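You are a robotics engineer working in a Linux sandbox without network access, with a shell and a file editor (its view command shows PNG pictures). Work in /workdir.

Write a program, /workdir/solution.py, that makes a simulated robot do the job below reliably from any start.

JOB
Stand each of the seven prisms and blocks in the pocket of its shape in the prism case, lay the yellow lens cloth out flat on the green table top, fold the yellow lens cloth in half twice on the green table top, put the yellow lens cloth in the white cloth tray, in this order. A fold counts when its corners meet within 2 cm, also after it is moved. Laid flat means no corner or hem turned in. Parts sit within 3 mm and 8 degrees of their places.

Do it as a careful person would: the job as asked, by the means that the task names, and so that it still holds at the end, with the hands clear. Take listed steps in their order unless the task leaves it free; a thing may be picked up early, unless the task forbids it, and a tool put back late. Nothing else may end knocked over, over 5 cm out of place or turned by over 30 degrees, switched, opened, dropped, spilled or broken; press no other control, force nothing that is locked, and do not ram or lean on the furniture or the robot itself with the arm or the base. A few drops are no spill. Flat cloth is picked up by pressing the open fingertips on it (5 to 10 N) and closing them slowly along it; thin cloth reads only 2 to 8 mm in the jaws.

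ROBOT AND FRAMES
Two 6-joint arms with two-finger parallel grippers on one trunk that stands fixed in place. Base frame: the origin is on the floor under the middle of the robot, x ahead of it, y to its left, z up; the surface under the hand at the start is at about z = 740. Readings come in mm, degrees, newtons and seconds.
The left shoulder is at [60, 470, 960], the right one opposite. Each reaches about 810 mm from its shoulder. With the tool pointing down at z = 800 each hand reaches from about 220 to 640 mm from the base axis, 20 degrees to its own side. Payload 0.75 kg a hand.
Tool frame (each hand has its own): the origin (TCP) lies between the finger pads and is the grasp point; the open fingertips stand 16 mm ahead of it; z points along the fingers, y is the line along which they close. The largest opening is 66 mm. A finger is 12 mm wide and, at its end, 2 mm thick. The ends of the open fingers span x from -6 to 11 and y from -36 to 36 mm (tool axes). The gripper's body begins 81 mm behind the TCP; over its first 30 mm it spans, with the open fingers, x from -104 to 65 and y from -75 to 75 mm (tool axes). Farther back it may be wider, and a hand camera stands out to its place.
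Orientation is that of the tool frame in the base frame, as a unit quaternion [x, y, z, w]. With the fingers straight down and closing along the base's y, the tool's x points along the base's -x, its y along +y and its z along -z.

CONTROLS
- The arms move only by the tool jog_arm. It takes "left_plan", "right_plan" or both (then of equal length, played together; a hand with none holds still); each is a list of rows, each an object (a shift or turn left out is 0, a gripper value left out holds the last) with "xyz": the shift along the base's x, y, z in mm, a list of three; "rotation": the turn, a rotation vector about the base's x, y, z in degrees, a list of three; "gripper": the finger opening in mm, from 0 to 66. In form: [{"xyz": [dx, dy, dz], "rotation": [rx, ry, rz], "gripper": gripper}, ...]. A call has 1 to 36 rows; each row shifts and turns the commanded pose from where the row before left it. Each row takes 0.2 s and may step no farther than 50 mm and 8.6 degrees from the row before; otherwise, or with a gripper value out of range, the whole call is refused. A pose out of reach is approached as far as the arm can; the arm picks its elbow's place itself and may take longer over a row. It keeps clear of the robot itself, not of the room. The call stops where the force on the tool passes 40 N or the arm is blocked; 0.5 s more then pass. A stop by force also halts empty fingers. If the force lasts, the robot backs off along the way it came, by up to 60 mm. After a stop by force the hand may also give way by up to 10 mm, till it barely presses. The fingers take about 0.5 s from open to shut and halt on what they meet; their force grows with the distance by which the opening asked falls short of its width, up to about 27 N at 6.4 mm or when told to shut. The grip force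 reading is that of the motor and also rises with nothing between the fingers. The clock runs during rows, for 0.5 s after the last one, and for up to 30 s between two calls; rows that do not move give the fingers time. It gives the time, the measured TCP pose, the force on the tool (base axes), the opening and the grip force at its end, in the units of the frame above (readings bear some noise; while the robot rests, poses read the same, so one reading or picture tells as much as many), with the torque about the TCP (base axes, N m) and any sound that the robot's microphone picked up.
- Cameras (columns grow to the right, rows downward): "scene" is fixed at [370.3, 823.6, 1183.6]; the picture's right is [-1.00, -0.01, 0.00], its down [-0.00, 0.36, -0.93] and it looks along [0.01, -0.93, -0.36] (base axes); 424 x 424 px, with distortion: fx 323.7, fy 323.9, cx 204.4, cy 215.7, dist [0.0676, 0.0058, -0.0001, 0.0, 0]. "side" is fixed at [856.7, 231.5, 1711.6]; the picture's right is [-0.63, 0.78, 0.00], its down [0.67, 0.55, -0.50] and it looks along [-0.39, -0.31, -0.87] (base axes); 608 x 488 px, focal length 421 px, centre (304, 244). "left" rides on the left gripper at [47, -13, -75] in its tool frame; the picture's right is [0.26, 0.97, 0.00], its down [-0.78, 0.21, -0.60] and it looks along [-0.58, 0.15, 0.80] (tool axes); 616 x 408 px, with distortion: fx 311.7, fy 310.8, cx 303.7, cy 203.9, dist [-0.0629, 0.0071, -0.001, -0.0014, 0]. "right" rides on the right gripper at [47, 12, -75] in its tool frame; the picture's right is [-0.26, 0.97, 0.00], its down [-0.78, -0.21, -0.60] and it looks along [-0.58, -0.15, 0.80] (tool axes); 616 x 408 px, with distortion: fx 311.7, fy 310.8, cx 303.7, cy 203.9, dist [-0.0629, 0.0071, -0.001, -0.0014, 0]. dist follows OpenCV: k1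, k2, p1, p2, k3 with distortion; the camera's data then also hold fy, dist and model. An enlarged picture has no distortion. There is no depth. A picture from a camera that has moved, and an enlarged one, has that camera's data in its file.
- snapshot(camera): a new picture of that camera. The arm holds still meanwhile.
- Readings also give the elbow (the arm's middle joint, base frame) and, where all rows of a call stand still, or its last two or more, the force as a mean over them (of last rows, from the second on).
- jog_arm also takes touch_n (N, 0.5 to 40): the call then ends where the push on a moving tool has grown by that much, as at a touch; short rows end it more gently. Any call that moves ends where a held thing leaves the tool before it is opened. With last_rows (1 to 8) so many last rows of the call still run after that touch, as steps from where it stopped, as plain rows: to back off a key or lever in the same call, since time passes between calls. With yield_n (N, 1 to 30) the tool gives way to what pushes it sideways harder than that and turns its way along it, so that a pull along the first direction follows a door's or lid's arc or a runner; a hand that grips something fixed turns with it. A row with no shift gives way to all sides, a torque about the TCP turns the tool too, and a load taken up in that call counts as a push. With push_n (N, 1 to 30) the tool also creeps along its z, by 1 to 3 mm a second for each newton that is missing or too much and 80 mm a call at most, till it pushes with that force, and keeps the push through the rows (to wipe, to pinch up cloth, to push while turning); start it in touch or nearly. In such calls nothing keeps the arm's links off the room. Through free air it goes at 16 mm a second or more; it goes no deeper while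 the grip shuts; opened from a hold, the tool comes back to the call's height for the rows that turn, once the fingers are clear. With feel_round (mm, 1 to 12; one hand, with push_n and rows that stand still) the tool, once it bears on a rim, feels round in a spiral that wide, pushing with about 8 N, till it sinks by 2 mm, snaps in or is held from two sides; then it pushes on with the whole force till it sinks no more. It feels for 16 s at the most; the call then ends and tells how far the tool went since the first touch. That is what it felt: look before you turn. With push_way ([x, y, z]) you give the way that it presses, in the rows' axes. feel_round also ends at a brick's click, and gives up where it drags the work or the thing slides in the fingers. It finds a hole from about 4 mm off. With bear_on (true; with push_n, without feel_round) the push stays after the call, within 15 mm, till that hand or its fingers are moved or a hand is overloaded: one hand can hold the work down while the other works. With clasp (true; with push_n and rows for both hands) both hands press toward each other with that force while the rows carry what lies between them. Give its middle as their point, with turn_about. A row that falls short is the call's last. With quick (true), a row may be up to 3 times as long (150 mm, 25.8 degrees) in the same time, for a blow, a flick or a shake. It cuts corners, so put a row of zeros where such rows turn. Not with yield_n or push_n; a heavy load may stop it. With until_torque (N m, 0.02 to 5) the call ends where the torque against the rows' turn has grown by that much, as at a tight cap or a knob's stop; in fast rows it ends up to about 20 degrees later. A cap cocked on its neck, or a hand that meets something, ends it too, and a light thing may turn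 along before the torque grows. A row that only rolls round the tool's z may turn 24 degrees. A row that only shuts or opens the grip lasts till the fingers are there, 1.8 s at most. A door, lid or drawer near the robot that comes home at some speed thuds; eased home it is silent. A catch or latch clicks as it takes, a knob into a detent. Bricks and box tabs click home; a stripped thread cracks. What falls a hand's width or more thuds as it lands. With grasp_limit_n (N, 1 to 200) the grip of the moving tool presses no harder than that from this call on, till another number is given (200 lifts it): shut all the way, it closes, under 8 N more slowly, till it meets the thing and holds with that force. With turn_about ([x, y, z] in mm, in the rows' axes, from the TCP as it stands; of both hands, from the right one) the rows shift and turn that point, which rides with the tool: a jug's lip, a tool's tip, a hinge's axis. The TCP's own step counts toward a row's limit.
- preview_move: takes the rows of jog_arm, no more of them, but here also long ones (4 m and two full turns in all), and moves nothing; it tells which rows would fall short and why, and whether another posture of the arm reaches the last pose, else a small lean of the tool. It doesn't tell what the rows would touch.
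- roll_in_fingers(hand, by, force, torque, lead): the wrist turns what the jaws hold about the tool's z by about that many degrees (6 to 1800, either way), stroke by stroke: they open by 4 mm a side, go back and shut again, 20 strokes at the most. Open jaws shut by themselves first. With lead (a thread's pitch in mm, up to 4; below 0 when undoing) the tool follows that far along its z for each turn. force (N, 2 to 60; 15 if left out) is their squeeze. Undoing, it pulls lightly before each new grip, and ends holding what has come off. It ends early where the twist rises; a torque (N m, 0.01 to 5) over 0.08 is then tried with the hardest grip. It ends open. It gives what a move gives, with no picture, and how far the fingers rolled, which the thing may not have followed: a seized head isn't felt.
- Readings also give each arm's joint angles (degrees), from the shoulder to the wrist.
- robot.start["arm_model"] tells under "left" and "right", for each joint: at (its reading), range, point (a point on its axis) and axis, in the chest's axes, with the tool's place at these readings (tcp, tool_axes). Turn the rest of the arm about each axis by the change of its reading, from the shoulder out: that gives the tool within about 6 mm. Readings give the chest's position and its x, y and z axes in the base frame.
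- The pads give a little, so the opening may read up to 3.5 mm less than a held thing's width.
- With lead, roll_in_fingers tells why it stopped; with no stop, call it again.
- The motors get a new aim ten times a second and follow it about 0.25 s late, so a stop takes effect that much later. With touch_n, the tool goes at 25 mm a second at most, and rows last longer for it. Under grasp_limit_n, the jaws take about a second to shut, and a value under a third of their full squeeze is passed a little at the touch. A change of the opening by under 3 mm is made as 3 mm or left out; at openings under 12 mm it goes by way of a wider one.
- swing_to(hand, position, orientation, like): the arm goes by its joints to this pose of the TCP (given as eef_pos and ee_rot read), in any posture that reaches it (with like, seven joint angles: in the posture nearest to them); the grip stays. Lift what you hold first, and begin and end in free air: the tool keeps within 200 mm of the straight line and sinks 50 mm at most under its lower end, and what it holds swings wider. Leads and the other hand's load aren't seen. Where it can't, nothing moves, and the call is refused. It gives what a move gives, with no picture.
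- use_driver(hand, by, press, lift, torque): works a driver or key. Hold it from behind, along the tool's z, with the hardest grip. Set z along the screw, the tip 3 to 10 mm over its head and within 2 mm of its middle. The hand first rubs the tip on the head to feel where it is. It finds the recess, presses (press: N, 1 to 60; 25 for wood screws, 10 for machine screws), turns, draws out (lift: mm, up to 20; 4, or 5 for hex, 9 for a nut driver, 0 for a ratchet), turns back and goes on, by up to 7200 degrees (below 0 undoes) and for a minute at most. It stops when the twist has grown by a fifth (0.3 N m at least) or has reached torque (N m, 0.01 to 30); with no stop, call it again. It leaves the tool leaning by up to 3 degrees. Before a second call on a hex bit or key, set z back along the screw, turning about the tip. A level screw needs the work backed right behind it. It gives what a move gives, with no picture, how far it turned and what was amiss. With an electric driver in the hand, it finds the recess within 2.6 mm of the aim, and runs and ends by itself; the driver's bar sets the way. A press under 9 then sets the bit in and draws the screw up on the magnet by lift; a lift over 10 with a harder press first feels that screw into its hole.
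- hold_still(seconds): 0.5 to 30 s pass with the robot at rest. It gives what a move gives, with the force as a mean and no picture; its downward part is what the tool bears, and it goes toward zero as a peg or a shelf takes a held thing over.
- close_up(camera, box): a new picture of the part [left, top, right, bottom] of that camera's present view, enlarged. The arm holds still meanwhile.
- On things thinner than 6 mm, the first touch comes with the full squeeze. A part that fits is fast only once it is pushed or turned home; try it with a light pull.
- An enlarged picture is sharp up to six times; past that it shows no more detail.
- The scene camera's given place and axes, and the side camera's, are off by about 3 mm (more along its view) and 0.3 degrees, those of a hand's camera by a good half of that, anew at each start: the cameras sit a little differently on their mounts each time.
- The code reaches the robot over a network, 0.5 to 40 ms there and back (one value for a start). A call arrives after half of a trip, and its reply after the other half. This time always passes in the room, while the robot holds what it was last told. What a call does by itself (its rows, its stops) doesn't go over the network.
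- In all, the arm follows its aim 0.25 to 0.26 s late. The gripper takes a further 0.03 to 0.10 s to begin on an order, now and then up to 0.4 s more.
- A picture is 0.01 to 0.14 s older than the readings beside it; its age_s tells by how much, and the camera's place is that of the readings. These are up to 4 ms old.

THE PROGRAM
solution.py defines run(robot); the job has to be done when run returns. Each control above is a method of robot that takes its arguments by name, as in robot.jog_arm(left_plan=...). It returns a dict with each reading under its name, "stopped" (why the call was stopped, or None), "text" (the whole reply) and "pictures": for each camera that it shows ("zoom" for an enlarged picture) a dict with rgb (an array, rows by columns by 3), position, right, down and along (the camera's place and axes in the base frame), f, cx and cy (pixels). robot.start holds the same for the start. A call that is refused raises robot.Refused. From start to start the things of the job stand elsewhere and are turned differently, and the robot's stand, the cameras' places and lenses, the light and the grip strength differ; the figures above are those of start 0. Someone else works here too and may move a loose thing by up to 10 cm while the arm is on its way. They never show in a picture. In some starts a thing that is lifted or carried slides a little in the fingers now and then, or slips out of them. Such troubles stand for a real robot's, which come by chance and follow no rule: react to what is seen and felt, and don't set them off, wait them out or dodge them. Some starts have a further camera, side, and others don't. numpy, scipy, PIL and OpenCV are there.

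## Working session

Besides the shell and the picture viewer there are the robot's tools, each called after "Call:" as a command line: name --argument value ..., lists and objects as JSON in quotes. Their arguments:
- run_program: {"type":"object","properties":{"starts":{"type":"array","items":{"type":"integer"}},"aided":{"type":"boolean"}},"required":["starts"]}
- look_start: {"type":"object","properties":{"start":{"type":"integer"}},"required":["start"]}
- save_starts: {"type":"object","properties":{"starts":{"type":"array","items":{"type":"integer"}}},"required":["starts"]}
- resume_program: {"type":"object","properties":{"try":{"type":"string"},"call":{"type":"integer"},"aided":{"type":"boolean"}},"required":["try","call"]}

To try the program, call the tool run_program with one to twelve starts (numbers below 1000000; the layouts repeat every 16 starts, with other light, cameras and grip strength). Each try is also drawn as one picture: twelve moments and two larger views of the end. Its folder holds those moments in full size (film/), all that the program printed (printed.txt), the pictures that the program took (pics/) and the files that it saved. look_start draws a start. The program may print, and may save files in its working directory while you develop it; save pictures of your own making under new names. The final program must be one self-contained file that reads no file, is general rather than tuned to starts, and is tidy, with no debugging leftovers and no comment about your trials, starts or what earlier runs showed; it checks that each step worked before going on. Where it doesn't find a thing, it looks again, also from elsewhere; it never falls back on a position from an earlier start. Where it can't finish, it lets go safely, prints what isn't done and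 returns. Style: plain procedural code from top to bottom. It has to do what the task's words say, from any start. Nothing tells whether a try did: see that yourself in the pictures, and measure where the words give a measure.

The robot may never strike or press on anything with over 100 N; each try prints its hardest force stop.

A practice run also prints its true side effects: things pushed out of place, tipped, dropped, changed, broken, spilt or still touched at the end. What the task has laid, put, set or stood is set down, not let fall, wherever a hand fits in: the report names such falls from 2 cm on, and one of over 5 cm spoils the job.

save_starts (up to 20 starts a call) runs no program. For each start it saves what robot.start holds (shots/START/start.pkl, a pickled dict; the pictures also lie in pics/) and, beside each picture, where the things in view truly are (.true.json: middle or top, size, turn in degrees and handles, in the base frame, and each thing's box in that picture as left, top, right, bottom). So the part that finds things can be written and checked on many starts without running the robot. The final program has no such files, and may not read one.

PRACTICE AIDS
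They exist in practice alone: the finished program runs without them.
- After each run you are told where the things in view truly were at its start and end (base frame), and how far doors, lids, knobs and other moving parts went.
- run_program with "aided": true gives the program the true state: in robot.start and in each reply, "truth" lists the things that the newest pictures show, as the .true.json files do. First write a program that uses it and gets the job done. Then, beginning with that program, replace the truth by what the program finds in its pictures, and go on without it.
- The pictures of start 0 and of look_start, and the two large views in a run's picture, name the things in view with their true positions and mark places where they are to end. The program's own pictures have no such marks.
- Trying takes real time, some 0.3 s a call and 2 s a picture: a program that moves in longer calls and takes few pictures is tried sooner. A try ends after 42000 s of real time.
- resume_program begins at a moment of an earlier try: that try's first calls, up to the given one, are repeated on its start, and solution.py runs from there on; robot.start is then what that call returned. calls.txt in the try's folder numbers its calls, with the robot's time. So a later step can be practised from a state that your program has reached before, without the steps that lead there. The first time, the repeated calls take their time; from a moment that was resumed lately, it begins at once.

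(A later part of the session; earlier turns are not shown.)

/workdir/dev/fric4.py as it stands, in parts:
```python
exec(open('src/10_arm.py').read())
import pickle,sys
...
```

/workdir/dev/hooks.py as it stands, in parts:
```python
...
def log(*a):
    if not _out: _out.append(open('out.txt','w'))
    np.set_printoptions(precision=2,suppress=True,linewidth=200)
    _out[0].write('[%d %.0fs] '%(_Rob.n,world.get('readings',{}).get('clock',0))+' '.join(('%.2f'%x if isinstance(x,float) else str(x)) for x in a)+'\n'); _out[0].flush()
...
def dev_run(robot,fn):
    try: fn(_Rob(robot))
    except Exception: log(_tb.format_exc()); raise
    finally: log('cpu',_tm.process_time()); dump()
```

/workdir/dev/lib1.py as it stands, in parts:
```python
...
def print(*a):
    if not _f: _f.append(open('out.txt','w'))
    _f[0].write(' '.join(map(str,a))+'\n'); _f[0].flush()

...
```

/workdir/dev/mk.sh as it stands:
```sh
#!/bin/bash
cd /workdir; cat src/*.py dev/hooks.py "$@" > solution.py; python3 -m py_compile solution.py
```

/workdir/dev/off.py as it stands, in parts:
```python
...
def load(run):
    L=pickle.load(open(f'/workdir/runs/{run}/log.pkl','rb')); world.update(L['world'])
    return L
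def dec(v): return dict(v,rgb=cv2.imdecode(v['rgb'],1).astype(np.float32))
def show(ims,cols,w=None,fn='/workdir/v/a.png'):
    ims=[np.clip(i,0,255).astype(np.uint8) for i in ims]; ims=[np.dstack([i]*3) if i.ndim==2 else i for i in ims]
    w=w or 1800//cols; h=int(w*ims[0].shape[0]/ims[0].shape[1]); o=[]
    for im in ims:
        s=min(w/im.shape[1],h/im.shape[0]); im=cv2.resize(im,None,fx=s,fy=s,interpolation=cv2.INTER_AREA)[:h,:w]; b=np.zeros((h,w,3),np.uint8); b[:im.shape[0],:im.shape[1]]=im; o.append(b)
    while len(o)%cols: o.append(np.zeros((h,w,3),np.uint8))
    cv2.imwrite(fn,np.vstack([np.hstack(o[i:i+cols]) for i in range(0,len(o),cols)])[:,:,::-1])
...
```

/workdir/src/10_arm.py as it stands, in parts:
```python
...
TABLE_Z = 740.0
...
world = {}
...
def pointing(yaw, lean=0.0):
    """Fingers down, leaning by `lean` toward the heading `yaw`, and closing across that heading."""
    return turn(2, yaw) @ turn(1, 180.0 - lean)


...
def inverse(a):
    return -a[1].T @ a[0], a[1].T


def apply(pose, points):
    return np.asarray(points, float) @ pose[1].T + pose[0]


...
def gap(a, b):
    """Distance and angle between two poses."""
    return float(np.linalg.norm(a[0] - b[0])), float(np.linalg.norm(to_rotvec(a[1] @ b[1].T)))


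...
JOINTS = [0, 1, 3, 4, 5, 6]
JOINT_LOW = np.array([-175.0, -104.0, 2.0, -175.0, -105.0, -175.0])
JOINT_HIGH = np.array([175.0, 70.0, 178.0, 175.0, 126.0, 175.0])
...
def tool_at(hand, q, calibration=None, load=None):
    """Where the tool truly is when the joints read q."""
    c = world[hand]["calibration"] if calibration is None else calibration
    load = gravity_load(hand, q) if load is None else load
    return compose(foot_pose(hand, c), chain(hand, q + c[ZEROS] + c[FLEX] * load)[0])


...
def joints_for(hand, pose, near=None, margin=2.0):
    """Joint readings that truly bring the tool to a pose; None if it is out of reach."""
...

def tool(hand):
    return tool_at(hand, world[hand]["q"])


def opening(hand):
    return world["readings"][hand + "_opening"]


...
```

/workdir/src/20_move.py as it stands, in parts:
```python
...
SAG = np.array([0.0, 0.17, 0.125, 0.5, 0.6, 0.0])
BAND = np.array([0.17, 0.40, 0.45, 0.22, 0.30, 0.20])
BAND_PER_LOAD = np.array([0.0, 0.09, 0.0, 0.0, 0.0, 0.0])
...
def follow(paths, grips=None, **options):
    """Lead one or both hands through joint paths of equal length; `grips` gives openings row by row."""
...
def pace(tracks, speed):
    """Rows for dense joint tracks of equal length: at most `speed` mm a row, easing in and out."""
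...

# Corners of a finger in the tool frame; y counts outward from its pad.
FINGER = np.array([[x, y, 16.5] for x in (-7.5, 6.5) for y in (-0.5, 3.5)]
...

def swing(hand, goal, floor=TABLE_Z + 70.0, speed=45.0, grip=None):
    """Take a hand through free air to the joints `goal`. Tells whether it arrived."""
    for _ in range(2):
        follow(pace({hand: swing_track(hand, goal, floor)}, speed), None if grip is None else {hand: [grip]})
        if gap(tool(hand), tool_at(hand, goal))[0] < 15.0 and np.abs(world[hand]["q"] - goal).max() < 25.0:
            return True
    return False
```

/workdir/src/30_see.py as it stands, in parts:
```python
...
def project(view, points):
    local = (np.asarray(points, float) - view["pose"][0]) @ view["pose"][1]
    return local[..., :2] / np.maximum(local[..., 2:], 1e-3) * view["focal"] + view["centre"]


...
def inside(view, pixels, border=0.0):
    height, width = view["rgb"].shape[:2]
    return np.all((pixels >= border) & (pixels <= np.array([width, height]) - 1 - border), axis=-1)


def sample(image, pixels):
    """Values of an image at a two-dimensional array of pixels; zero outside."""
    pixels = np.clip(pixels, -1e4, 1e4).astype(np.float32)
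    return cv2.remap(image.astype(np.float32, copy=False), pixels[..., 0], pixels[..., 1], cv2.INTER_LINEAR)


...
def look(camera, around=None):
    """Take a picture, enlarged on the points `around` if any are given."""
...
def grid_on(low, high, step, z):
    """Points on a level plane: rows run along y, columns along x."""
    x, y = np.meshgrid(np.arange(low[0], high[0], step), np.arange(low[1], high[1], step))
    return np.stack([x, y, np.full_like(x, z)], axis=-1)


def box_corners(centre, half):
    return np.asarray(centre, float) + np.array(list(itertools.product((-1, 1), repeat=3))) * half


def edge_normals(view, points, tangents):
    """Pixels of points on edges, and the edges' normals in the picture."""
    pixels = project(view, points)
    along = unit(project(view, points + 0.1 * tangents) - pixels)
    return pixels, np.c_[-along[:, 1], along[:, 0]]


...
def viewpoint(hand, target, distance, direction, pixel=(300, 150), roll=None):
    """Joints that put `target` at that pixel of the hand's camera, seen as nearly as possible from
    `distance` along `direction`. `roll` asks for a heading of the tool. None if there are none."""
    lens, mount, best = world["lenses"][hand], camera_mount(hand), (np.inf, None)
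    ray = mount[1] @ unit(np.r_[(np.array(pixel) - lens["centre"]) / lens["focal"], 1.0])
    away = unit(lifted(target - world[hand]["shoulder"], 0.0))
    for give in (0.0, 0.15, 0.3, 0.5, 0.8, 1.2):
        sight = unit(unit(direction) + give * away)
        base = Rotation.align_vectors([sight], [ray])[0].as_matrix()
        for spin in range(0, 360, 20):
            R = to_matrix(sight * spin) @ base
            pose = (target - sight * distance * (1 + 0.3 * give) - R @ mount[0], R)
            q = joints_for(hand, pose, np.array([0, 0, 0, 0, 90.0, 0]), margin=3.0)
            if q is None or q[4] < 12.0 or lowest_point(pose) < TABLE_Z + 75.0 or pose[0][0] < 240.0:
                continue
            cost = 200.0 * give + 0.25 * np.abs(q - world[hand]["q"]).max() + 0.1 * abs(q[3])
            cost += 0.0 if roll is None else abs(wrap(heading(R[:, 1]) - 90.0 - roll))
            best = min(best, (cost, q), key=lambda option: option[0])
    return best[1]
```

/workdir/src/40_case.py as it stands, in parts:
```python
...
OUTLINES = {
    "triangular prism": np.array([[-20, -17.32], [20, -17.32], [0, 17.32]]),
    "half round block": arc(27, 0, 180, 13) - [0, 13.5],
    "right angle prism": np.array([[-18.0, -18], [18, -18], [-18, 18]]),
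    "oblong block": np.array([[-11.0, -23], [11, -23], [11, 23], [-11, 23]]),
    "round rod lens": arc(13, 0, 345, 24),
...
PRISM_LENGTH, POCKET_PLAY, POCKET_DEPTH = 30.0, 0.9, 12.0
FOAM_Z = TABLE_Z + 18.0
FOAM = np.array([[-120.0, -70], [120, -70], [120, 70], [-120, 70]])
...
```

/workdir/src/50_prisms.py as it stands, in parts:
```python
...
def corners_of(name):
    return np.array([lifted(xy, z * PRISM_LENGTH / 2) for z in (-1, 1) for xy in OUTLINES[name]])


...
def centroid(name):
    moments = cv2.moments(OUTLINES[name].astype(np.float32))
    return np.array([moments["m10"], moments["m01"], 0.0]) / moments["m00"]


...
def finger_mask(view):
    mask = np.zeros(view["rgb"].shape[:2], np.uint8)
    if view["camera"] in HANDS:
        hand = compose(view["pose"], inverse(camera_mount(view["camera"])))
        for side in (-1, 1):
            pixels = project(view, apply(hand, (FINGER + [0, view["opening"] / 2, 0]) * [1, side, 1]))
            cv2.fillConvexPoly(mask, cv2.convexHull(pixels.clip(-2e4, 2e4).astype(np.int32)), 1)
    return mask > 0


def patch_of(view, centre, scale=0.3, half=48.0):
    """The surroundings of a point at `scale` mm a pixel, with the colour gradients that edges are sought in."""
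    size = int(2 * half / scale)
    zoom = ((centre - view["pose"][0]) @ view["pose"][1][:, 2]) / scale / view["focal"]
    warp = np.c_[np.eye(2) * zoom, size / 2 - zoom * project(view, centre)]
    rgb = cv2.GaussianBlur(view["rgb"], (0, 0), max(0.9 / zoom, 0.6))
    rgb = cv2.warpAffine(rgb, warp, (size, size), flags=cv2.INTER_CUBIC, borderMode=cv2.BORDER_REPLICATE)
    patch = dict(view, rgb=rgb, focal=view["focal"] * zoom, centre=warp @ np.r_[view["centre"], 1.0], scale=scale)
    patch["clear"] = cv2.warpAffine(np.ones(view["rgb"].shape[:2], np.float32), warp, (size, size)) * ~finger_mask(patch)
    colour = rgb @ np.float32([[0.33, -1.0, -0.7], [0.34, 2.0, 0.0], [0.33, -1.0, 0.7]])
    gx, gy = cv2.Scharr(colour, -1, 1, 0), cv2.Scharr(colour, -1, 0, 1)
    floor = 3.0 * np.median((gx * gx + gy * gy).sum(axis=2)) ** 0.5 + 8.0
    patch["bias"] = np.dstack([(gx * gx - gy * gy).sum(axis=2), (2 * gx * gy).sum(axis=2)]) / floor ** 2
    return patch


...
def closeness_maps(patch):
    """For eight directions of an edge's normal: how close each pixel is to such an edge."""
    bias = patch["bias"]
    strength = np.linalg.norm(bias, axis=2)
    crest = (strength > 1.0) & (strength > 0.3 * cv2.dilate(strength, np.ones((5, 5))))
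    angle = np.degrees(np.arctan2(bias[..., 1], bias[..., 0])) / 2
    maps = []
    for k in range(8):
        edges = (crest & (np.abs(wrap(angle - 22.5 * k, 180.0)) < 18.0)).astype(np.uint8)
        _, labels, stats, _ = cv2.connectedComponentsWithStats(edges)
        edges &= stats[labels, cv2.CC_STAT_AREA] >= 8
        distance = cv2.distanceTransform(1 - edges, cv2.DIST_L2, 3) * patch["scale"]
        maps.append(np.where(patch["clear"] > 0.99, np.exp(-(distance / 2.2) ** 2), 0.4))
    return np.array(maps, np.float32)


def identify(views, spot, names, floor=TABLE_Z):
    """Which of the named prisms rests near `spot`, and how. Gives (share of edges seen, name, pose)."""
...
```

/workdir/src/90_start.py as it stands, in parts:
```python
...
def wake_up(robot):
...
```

```bash
cd /workdir && sed -i 's/^FOAM_Z = TABLE_Z + 18.0/FOAM_Z = TABLE_Z + 17.0/' src/40_case.py && python3 - <<'E'
s=open('/workdir/src/50_prisms.py').read()
s=s.replace('''def patch_of(''','''def table_and_glass(view):
    """Masks of the bare table and of what is paler than it without being as dark as the pad."""
    r, g, b = np.moveaxis(cv2.GaussianBlur(view["rgb"], (0, 0), 0.8) + 4.0, -1, 0).clip(1.0)
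    green, blue = np.log(g * g / (r * b)) / 2, np.log(b / r)
    greenish = (green > 0.06) & (np.abs(blue) < 0.35) & (g > 60)
    if greenish.sum() < 500:
        return np.zeros_like(greenish), np.zeros_like(greenish)
    fade, light = 1 - green / np.median(green[greenish]), g / np.median(g[greenish])
    neutral = np.abs(blue - np.median(blue[greenish])) < 0.25
    glass = neutral & (fade > 0.2) & (fade < 1.4) & ((light > 0.55) | ((fade < 0.8) & (light > 0.3)))
    return neutral & (fade <= 0.2) & (light > 0.3), glass


def share_seen(views, masks, points):
    """For each point: the share of the views that show it in their mask, and how many views show it at all."""
    votes, count = 0.0, 0.0
    for view, mask in zip(views, masks):
        pixels = project(view, points)
        free = ~ndimage.binary_dilation(finger_mask(view), iterations=3)
        votes, count = votes + sample(mask & free, pixels), count + sample(free, pixels)
    return votes / np.maximum(count, 0.5), count


def glass_spots(views, z):
    """Places at the height z where the views agree on a pale thing of a prism's size; the surest first."""
    grid = grid_on((190, -250), (850, 950), 2.0, z)
    share, count = share_seen(views, [table_and_glass(view)[1] for view in views], grid)
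    labels, found = ndimage.label(ndimage.binary_opening((share > 0.62) & (count > 1.5), np.ones((4, 4))))
    blobs = [labels == k + 1 for k in range(found)]
    blobs.sort(key=lambda blob: -share[blob].mean())
    return [grid[blob].mean(axis=0) for blob in blobs if 120 < 4 * blob.sum() < 3200]


def patch_of(''')
s=s.replace("np.exp(-(distance / 2.2) ** 2)","np.exp(-(distance.clip(0, 20) / 2.2) ** 2)")
open('/workdir/src/50_prisms.py','w').write(s)
E
cat > dev/t5.py <<'E'
exec(open('dev/off.py').read())
ims=[]
for run in sys.argv[1:]:
    L=load(run)
    V=[dec(v) for v in L['views'] if v['tag']=='survey'][::2]
    t=time.time(); S=glass_spots(V,756.); print(run,len(S),time.time()-t)
    grid = grid_on((190, -50), (650, 750), 2.0, 756); sh,c=share_seen(V,[table_and_glass(v)[1] for v in V],grid); ims.append(sh*255)
    for spot in S:
        W=[v for v in V if inside(v,project(v,spot),10) and not finger_mask(v)[tuple(project(v,spot).astype(int)[::-1])]]
        sh,name,pose=identify(W,spot,list(OUTLINES)); g,f=world['debug']
        other=max([x[2] for x in f if x[0]!=name]+[0])
        n=min(OUTLINES,key=lambda n:np.linalg.norm(V[0]['truth'][n]['centre']-spot)); tr=V[0]['truth'][n]
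        print('  ',n,len(W),'OK' if name==n else 'BAD '+name,'%.2f other %.2f'%(sh,other),(apply(pose,centroid(name))-spot).round(1),'tilt %.1f'%np.degrees(np.arccos(pose[1][2,2])),tr.get('tilt'),'low %.1f'%apply(pose,corners_of(name))[:,2].min())
show(ims,6)
E
python3 dev/t5.py 007_start0 007_start14 007_start15 007_start5 007_start8 007_start13
```

```text
007_start0 11 0.1380629539489746
   triangular prism 2 BAD trapezoid prism 0.47 other 0.45 [-1.8 -2.2 -3.7] tilt 24.2 13 low 731.2
   round rod lens 5 OK 0.59 other 0.45 [-0.1  0.7 -1.6] tilt 87.1 90 low 740.7
   oblong block 6 OK 0.77 other 0.46 [ 1.6 -0.   6.3] tilt 0.3 0 low 747.1
   half round block 6 OK 0.81 other 0.40 [ 1.6 -0.4  6.4] tilt 0.3 0 low 747.3
   splitter cube 6 OK 0.78 other 0.41 [ 0.1 -0.6  6.2] tilt 0.6 0 low 747.0
   right angle prism 6 OK 0.74 other 0.44 [-1.4 -2.2  6.1] tilt 0.2 0 low 747.0
   triangular prism 3 BAD half round block 0.33 other 0.30 [-2.8  5.8 -5.5] tilt 85.8 13 low 736.9
   trapezoid prism 6 OK 0.77 other 0.46 [-0.6  0.1  0.1] tilt 0.1 0 low 741.0
   oblong block 3 BAD triangular prism 0.28 other 0.26 [ 6.7  2.8 -0.6] tilt 2.4 0 low 739.6
   triangular prism 6 OK 0.72 other 0.39 [0.6 0.4 4.3] tilt 13.0 13 low 740.8
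   trapezoid prism 4 BAD half round block 0.25 other 0.25 [-6.5  3.9  7.1] tilt 26.8 0 low 742.3
007_start14 8 0.09630870819091797
   oblong block 5 OK 0.77 other 0.50 [1.4 0.4 6.1] tilt 1.0 0 low 746.6
   half round block 4 OK 0.76 other 0.47 [ 0.7 -2.3  6.4] tilt 1.0 0 low 746.9
   trapezoid prism 5 OK 0.77 other 0.48 [0.2 0.7 5.8] tilt 0.2 0 low 746.8
   right angle prism 4 OK 0.69 other 0.49 [-0.5 -2.5  6.3] tilt 1.7 0 low 746.5
   splitter cube 5 OK 0.70 other 0.46 [-0.7 -0.4  2.8] tilt 17.1 17 low 740.7
   round rod lens 4 OK 0.71 other 0.46 [-0.4  2.  -0. ] tilt 1.0 0 low 740.7
   triangular prism 4 OK 0.54 other 0.38 [ 1.5 -1.6 -4.5] tilt 91.5 90 low 739.4
   splitter cube 3 BAD trapezoid prism 0.30 other 0.26 [-10.5  -0.3   6.9] tilt 16.2 17 low 744.5
007_start15 10 0.10489797592163086
   oblong block 3 OK 0.58 other 0.45 [ 2.2 -0.5 -4.1] tilt 91.0 90 low 740.1
   half round block 5 OK 0.62 other 0.36 [ 1.8 -0.9  5.6] tilt 0.7 0 low 746.4
   round rod lens 4 OK 0.52 other 0.40 [-0.2 -0.1 -4.5] tilt 89.1 90 low 738.3
   trapezoid prism 5 OK 0.56 other 0.33 [-0.4  1.   6.3] tilt 1.6 0 low 746.9
   splitter cube 5 OK 0.53 other 0.45 [ 0.3 -0.2 -3.2] tilt 87.5 90 low 739.5
   triangular prism 2 BAD trapezoid prism 0.46 other 0.45 [3.1 6.3 5.6] tilt 22.0 0 low 743.7
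   right angle prism 5 OK 0.57 other 0.39 [-1.9 -2.2  5.9] tilt 1.2 0 low 746.6
   triangular prism 5 OK 0.55 other 0.39 [0.7 3.1 6.4] tilt 1.9 0 low 746.7
   triangular prism 3 BAD trapezoid prism 0.33 other 0.33 [5.3 7.5 0.7] tilt 2.7 0 low 741.0
   splitter cube 3 BAD trapezoid prism 0.26 other 0.25 [-6.7 -0.4  9.7] tilt 15.3 90 low 747.2
007_start5 7 0.10926198959350586
   round rod lens 3 OK 0.57 other 0.47 [ 0.5 -0.5 -3.9] tilt 88.4 90 low 738.7
   trapezoid prism 6 OK 0.76 other 0.41 [-0.2  1.4  5.9] tilt 0.1 0 low 746.9
   half round block 6 OK 0.81 other 0.41 [ 1.9 -0.6  6.1] tilt 0.2 0 low 747.0
   oblong block 6 OK 0.82 other 0.47 [0.9 1.7 6.6] tilt 0.6 0 low 747.3
   splitter cube 6 OK 0.74 other 0.48 [-0.3 -0.3  2.6] tilt 15.6 16 low 740.8
   triangular prism 6 OK 0.71 other 0.41 [2.7 1.2 6. ] tilt 0.6 0 low 746.8
   right angle prism 4 OK 0.77 other 0.40 [ 0.6 -1.   3.5] tilt 8.5 10 low 740.8
007_start8 9 0.11940455436706543
   oblong block 6 OK 0.77 other 0.48 [1.4 0.9 6.3] tilt 0.5 0 low 747.2
   half round block 6 OK 0.80 other 0.39 [ 1.8 -0.1  6. ] tilt 0.2 0 low 746.9
   triangular prism 6 OK 0.75 other 0.40 [1.6 0.9 6.4] tilt 0.3 0 low 747.3
   splitter cube 6 OK 0.75 other 0.33 [-0.2 -0.9  6.1] tilt 0.2 0 low 747.1
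   right angle prism 5 OK 0.64 other 0.45 [-0.8 -2.5  3.3] tilt 21.3 22 low 740.9
   round rod lens 6 OK 0.80 other 0.42 [-0.5  2.2  6.2] tilt 0.5 0 low 747.1
   trapezoid prism 6 OK 0.75 other 0.43 [-0.3 -0.6  6.3] tilt 0.5 0 low 747.1
   triangular prism 2 BAD oblong block 0.27 other 0.26 [-9.5 -8.4  3.1] tilt 19.1 0 low 736.7
   triangular prism 3 BAD trapezoid prism 0.30 other 0.28 [-1.1 -2.6  7.3] tilt 98.0 0 low 750.0
007_start13 7 0.08408308029174805
   splitter cube 5 OK 0.71 other 0.44 [-0.2 -1.1  5.9] tilt 0.4 0 low 746.8
   half round block 5 OK 0.71 other 0.36 [ 1.7 -0.8  5.7] tilt 0.3 0 low 746.5
   oblong block 5 OK 0.66 other 0.37 [1.7 0.9 5.6] tilt 0.0 0 low 746.6
   trapezoid prism 5 OK 0.63 other 0.39 [1.3 1.3 5.9] tilt 0.9 0 low 746.5
   right angle prism 4 OK 0.73 other 0.47 [ 0.8 -1.7  6. ] tilt 0.8 0 low 746.6
   triangular prism 5 OK 0.63 other 0.41 [1.4 0.3 5.4] tilt 1.5 0 low 746.0
   round rod lens 4 OK 0.58 other 0.42 [-0.1  2.2  2.7] tilt 14.5 15 low 741.0
```

View /workdir/v/a.png

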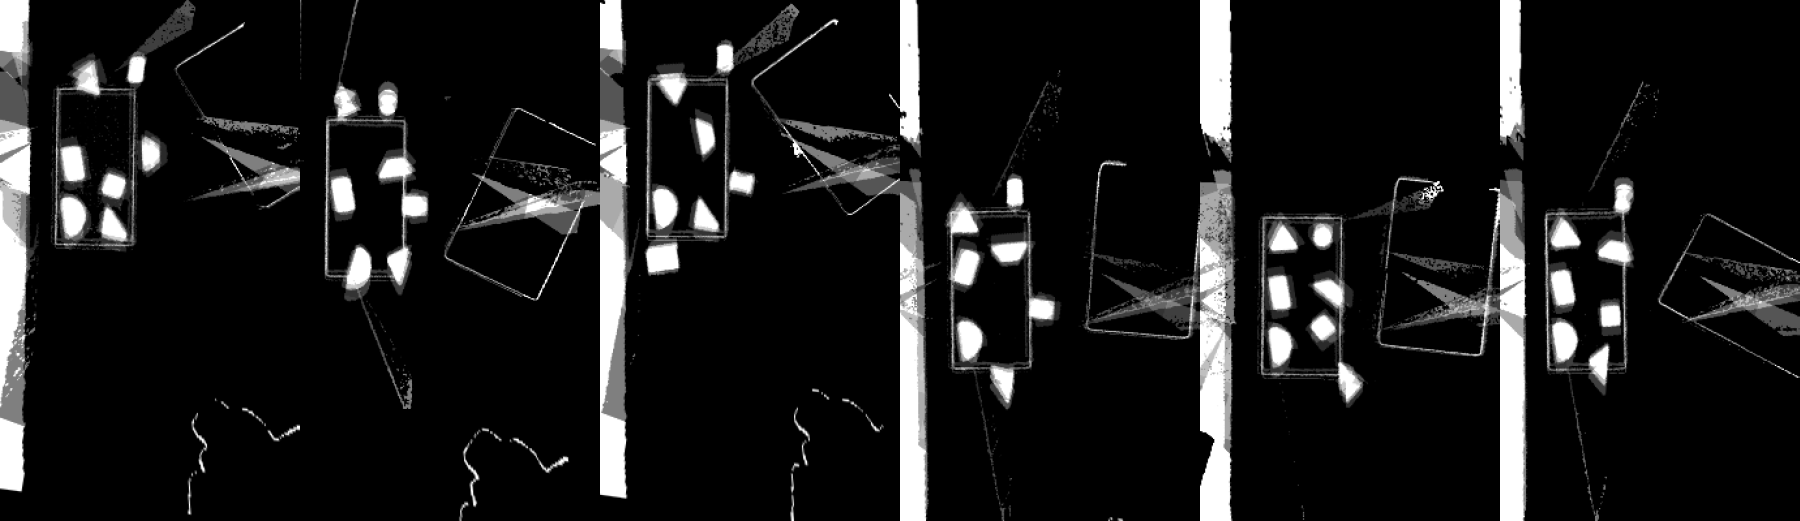

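```bash
cd /workdir && cat > dev/e6.py <<'E'
def main(robot):
    wake_up(robot)
    swing('right',joints_for('right',(np.array([330,-380,1000.]),pointing(0))))
    for yaw,grip in ((0,66),(-90,66),(90,30)):
        P=(np.array([430,150,900.]),pointing(yaw))
        swing('left',joints_for('left',P),grip=grip)
        T=P[0]+[0,0,60]
        q=viewpoint('right',T,380,[0,1,-0.02],(300,130))
        if q is None: log('none'); continue
        swing('right',q); world['tag']=(tool('left'),opening('left'))
        look('right'); look('right',box_corners(T,[140,10,100])); look('right',box_corners(P[0]+[0,0,25],[60,10,55])); look('left')
def run(robot): dev_run(robot,main)
E
dev/mk.sh dev/e6.py
```

```text
(no output)
```

Call:
run_program --starts '[1]'

```text
start 1: the program ran to its end; ended at 20 s after 19 calls; force stops 0; side effects: none; picture: runs/011_start1/film.png
truly, at the start (base frame, mm): prism case middle [589.0, 359.0, 749.0], turned -54.0 degrees; triangular prism middle [312.0, 317.0, 761.0], turned -65.0 degrees; half round block middle [307.0, 475.0, 761.0], turned -98.0 degrees; right angle prism middle [387.0, 527.0, 761.0], turned 12.0 degrees; oblong block middle [303.0, 395.0, 761.0], turned -10.0 degrees; round rod lens middle [398.0, 250.0, 755.0], turned 97.0 degrees; splitter cube middle [365.0, 428.0, 761.0], turned -70.0 degrees; trapezoid prism middle [383.0, 337.0, 761.0], turned 130.0 degrees; yellow lens cloth middle [562.0, -253.0, 755.0], its own corners [[566.0, -176.0, 741.0], [595.0, -231.0, 742.0], [619.0, -382.0, 741.0], [512.0, -257.0, 745.0]], 23% lying open; green table top top [635.0, 350.0, 740.0], turned -90.0 degrees; white cloth tray inside top [383.0, -244.0, 743.0], turned -106.0 degrees; white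 cloth tray middle [383.0, -244.0, 752.0], turned -106.0 degrees; black pad middle [335.0, 400.0, 743.0], turned -90.0 degrees
truly, at the end (base frame, mm): prism case middle [589.0, 359.0, 749.0], turned -54.0 degrees; triangular prism middle [312.0, 317.0, 761.0], turned -65.0 degrees; half round block middle [307.0, 475.0, 761.0], turned -98.0 degrees; right angle prism middle [387.0, 527.0, 761.0], turned 12.0 degrees; oblong block middle [303.0, 395.0, 761.0], turned -10.0 degrees; round rod lens middle [398.0, 250.0, 755.0], turned 97.0 degrees; splitter cube middle [365.0, 428.0, 761.0], turned -70.0 degrees; trapezoid prism middle [383.0, 337.0, 761.0], turned 130.0 degrees; yellow lens cloth middle [562.0, -253.0, 755.0], its own corners [[566.0, -176.0, 741.0], [595.0, -231.0, 742.0], [619.0, -382.0, 741.0], [512.0, -257.0, 745.0]], 23% lying open; green table top top [635.0, 350.0, 740.0], turned -90.0 degrees; white cloth tray inside top [383.0, -244.0, 743.0], turned -106.0 degrees; white cloth tray middle [383.0, -244.0, 752.0], turned -106.0 degrees; black pad middle [335.0, 400.0, 743.0], turned -90.0 degrees
```

```bash
cd /workdir && cat runs/011_start1/out.txt; cat > dev/t3.py <<'E'
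exec(open('dev/off.py').read())
L=load('011_start1'); V=[dec(v) for v in L['views']]
ims=[]
for i,v in enumerate(V):
    if i%4==0: continue
    t,op=v['tag']; im=np.clip((v['rgb']/255)**.5*255,0,255).astype(np.uint8)
    if v['camera']=='right':
        # resample on the tool's plane facing the camera
        ax=0 if abs(t[1][1,0])<.5 else 1
        half=170 if i%4==1 else 75
        a,b=np.meshgrid(np.linspace(-half,half,600),np.linspace(-2*half+40,40,600))
        P=np.zeros(a.shape+(3,)); P[...,ax]=a; P[...,2]=b
        im=sample(im,project(v,apply(t,P))).astype(np.uint8)
        s=600/(2*half)
        for k in range(-300,300,20):
            cv2.line(im,(int((k+half)*s),0),(int((k+half)*s),600),(255,0,0) if k%100==0 else (255,255,0),1) if k%20==0 and half<100 or k%100==0 else None
            cv2.line(im,(0,int((k+2*half-40)*s)),(600,int((k+2*half-40)*s)),(255,0,0) if k%100==0 else (255,255,0),1) if k%20==0 and half<100 or k%100==0 else None
        ims.append(im)
show(ims,3)
E
python3 dev/t3.py
```

```text
[19 20s] cpu 0.88
```

View /workdir/v/a.png

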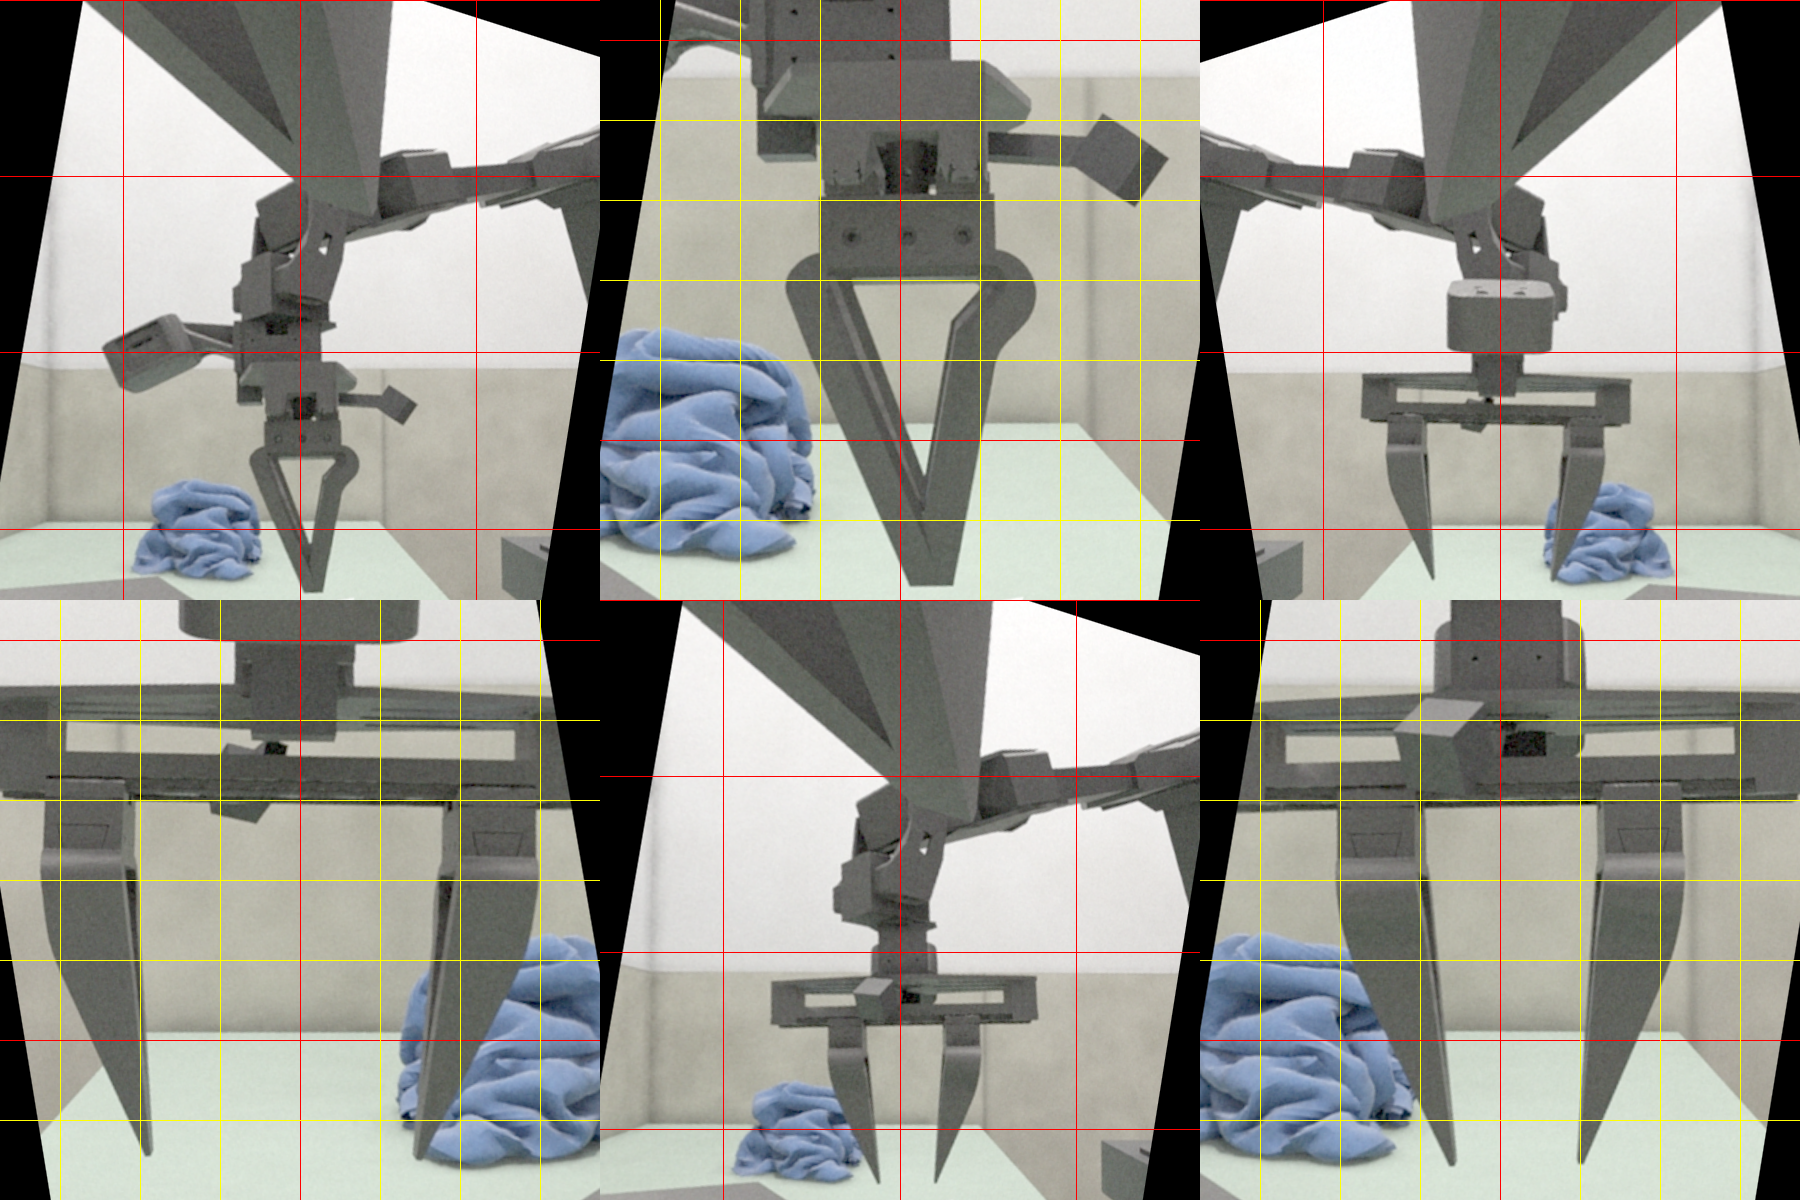

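```bash
cd /workdir && python3 - <<'E'
s=open('src/20_move.py').read()
a=s.index("# Corners of a finger"); b=s.index("def swing(hand")
s=s[:a]+'''# A finger's sections in the tool frame: z, least and greatest x, and its inner and outer y from the pad.
FINGER = np.array([[-75.0, -23, 23, 5, 27], [-51, -33, 28, 4, 27], [-34, -26, 15, 3, 23], [16, -6.5, 6, 0, 2.5]])
# The rest of the hand as boxes (middle and half size): rail, camera, housing and wrist.
BODY = np.array([[[0, 0, -95], [33, 77, 16]], [[42, 0, -89], [23, 25, 11]],
                 [[-75, 0, -118], [40, 27, 22]], [[0, 0, -175], [42, 45, 65]]], float)


def box_corners(centre, half):
    return np.asarray(centre, float) + np.array(list(itertools.product((-1, 1), repeat=3))) * half


def finger_corners(section, gape, side):
    z, x_low, x_high, y_in, y_out = section
    return np.array([[x, side * (gape / 2 + y), z] for x in (x_low, x_high) for y in (y_in, y_out)])


BODY_CORNERS = np.concatenate([box_corners(*box) for box in BODY])


def lowest_point(pose, gape=66.0, load=()):
    """Height of the lowest point of the hand and of the points `load` (tool frame) that it carries."""
    fingers = [finger_corners(section, gape, side) for section in FINGER for side in (-1, 1)]
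    return apply(pose, np.concatenate([BODY_CORNERS, *fingers, np.reshape(load, (-1, 3))]))[:, 2].min()


def clearance(pose, gape, points):
    """Distance from the hand, with the space between its fingers, to the nearest of some points."""
    local = apply(inverse(pose), np.reshape(points, (-1, 3)))
    x, y, z = local.T
    x_low, x_high, _, y_out = (np.interp(z, FINGER[:, 0], column) for column in FINGER[:, 1:].T)
    beyond = [np.c_[np.maximum(x_low - x, x - x_high), np.abs(y) - gape / 2 - y_out, np.abs(z + 30.0) - 46.0]]
    beyond += [np.abs(local - middle) - half for middle, half in BODY]
    return min(np.linalg.norm(part.clip(0), axis=1).min(initial=np.inf) for part in beyond)


def swing_track(hand, goal, floor, load):
    """Joints from here to the joints `goal`, arched to keep the hand above `floor`; a load is kept at that height."""
    track = np.linspace(world[hand]["q"], goal, 25)
    ends = [lowest_point(tool_at(hand, q), load=load) for q in track[[0, -1]]]
    for k, way in enumerate(track[1:-1], 1):
        least = min(floor, ends[0] + 25.0 * k, ends[1] + 25.0 * (24 - k))
        most = max(floor, ends[0] - 10.0 * k, ends[1] - 10.0 * (24 - k)) if len(load) else np.inf
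        for _ in range(6):
            pose = tool_at(hand, way)
            height = lowest_point(pose, load=load)
            lack = np.clip(height, least, most) - height
            if abs(lack) < 1.0:
                break
            way[1] -= np.degrees(lack / max(np.linalg.norm((pose[0] - world[hand]["shoulder"])[:2]), 250.0))
    return track


def swing(hand, goal, floor=TABLE_Z + 70.0, speed=45.0, grip=None, load=()):
    """Take a hand through free air to the joints `goal`. Tells whether it arrived."""
    for _ in range(2):
        follow(pace({hand: swing_track(hand, goal, floor, load)}, speed), None if grip is None else {hand: [grip]})
        if gap(tool(hand), tool_at(hand, goal))[0] < 15.0 and np.abs(world[hand]["q"] - goal).max() < 25.0:
            return True
    return False
'''
s=s.replace("BAND = np.array([0.17, 0.40, 0.45, 0.22, 0.30, 0.20])","BAND = np.array([0.15, 0.50, 0.48, 0.12, 0.20, 0.15])")
open('src/20_move.py','w').write(s)
s=open('src/30_see.py').read()
a=s.index("def box_corners"); b=s.index("def edge_normals")
s=s[:a]+s[b:]
open('src/30_see.py','w').write(s)
s=open('src/10_arm.py').read()
s=s.replace("JOINT_LOW = np.array([-175.0, -104.0, 2.0,","JOINT_LOW = np.array([-175.0, -104.0, 25.0,")
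s=s.replace('''def tool(hand):''','''def posture_for(hand, pose, margin=2.0):
    """Joints for a pose with the wrist bent the usual way and clear of its straight position; else None."""
    q = joints_for(hand, pose, np.array([0.0, 0.0, 0.0, 0.0, 90.0, 0.0]), margin)
    return q if q is not None and q[4] > 14.0 and abs(q[3]) < 110.0 else None


def tool(hand):''')
open('src/10_arm.py','w').write(s)
s=open('src/30_see.py').read()
s=s.replace('''            q = joints_for(hand, pose, np.array([0, 0, 0, 0, 90.0, 0]), margin=3.0)
            if q is None or q[4] < 12.0 or lowest_point''','''            q = posture_for(hand, pose, margin=3.0)
            if q is None or lowest_point''')
open('src/30_see.py','w').write(s)
s=open('src/50_prisms.py').read()
a=s.index("        for side in (-1, 1):\n            pixels = project(view, apply(hand"); b=s.index("    return mask > 0")
s=s[:a]+'''        for side, k in itertools.product((-1, 1), (1, 2)):
            corners = np.concatenate([finger_corners(section, view["opening"], side) for section in FINGER[k:k + 2]])
            pixels = project(view, apply(hand, corners)).clip(-2e4, 2e4)
            cv2.fillConvexPoly(mask, cv2.convexHull(pixels.astype(np.int32)), 1)
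        rim = int(view["focal"] / 70) * 2 + 1
        mask = cv2.dilate(mask, np.ones((rim, rim), np.uint8))
'''+s[b:]
s=s.replace("free = ~ndimage.binary_dilation(finger_mask(view), iterations=3)","free = ~finger_mask(view)")
open('src/50_prisms.py','w').write(s)
E
cat > dev/t3.py <<'E'
exec(open('dev/off.py').read())
ims=[]
for run,sel in (('011_start1',lambda v:v['camera']=='left'),('007_start14',lambda v:v['tag']=='survey')):
    L=load(run)
    for v in [dec(v) for v in L['views'] if sel(v)][1:3]:
        im=np.clip((v['rgb']/255)**.5*255,0,255).astype(np.uint8); m=finger_mask(v).astype(np.uint8)
        cv2.drawContours(im,cv2.findContours(m,0,1)[0],-1,(255,0,0),1); ims.append(im)
show(ims,4)
E
python3 dev/t3.py
```

```text
(no output)
```

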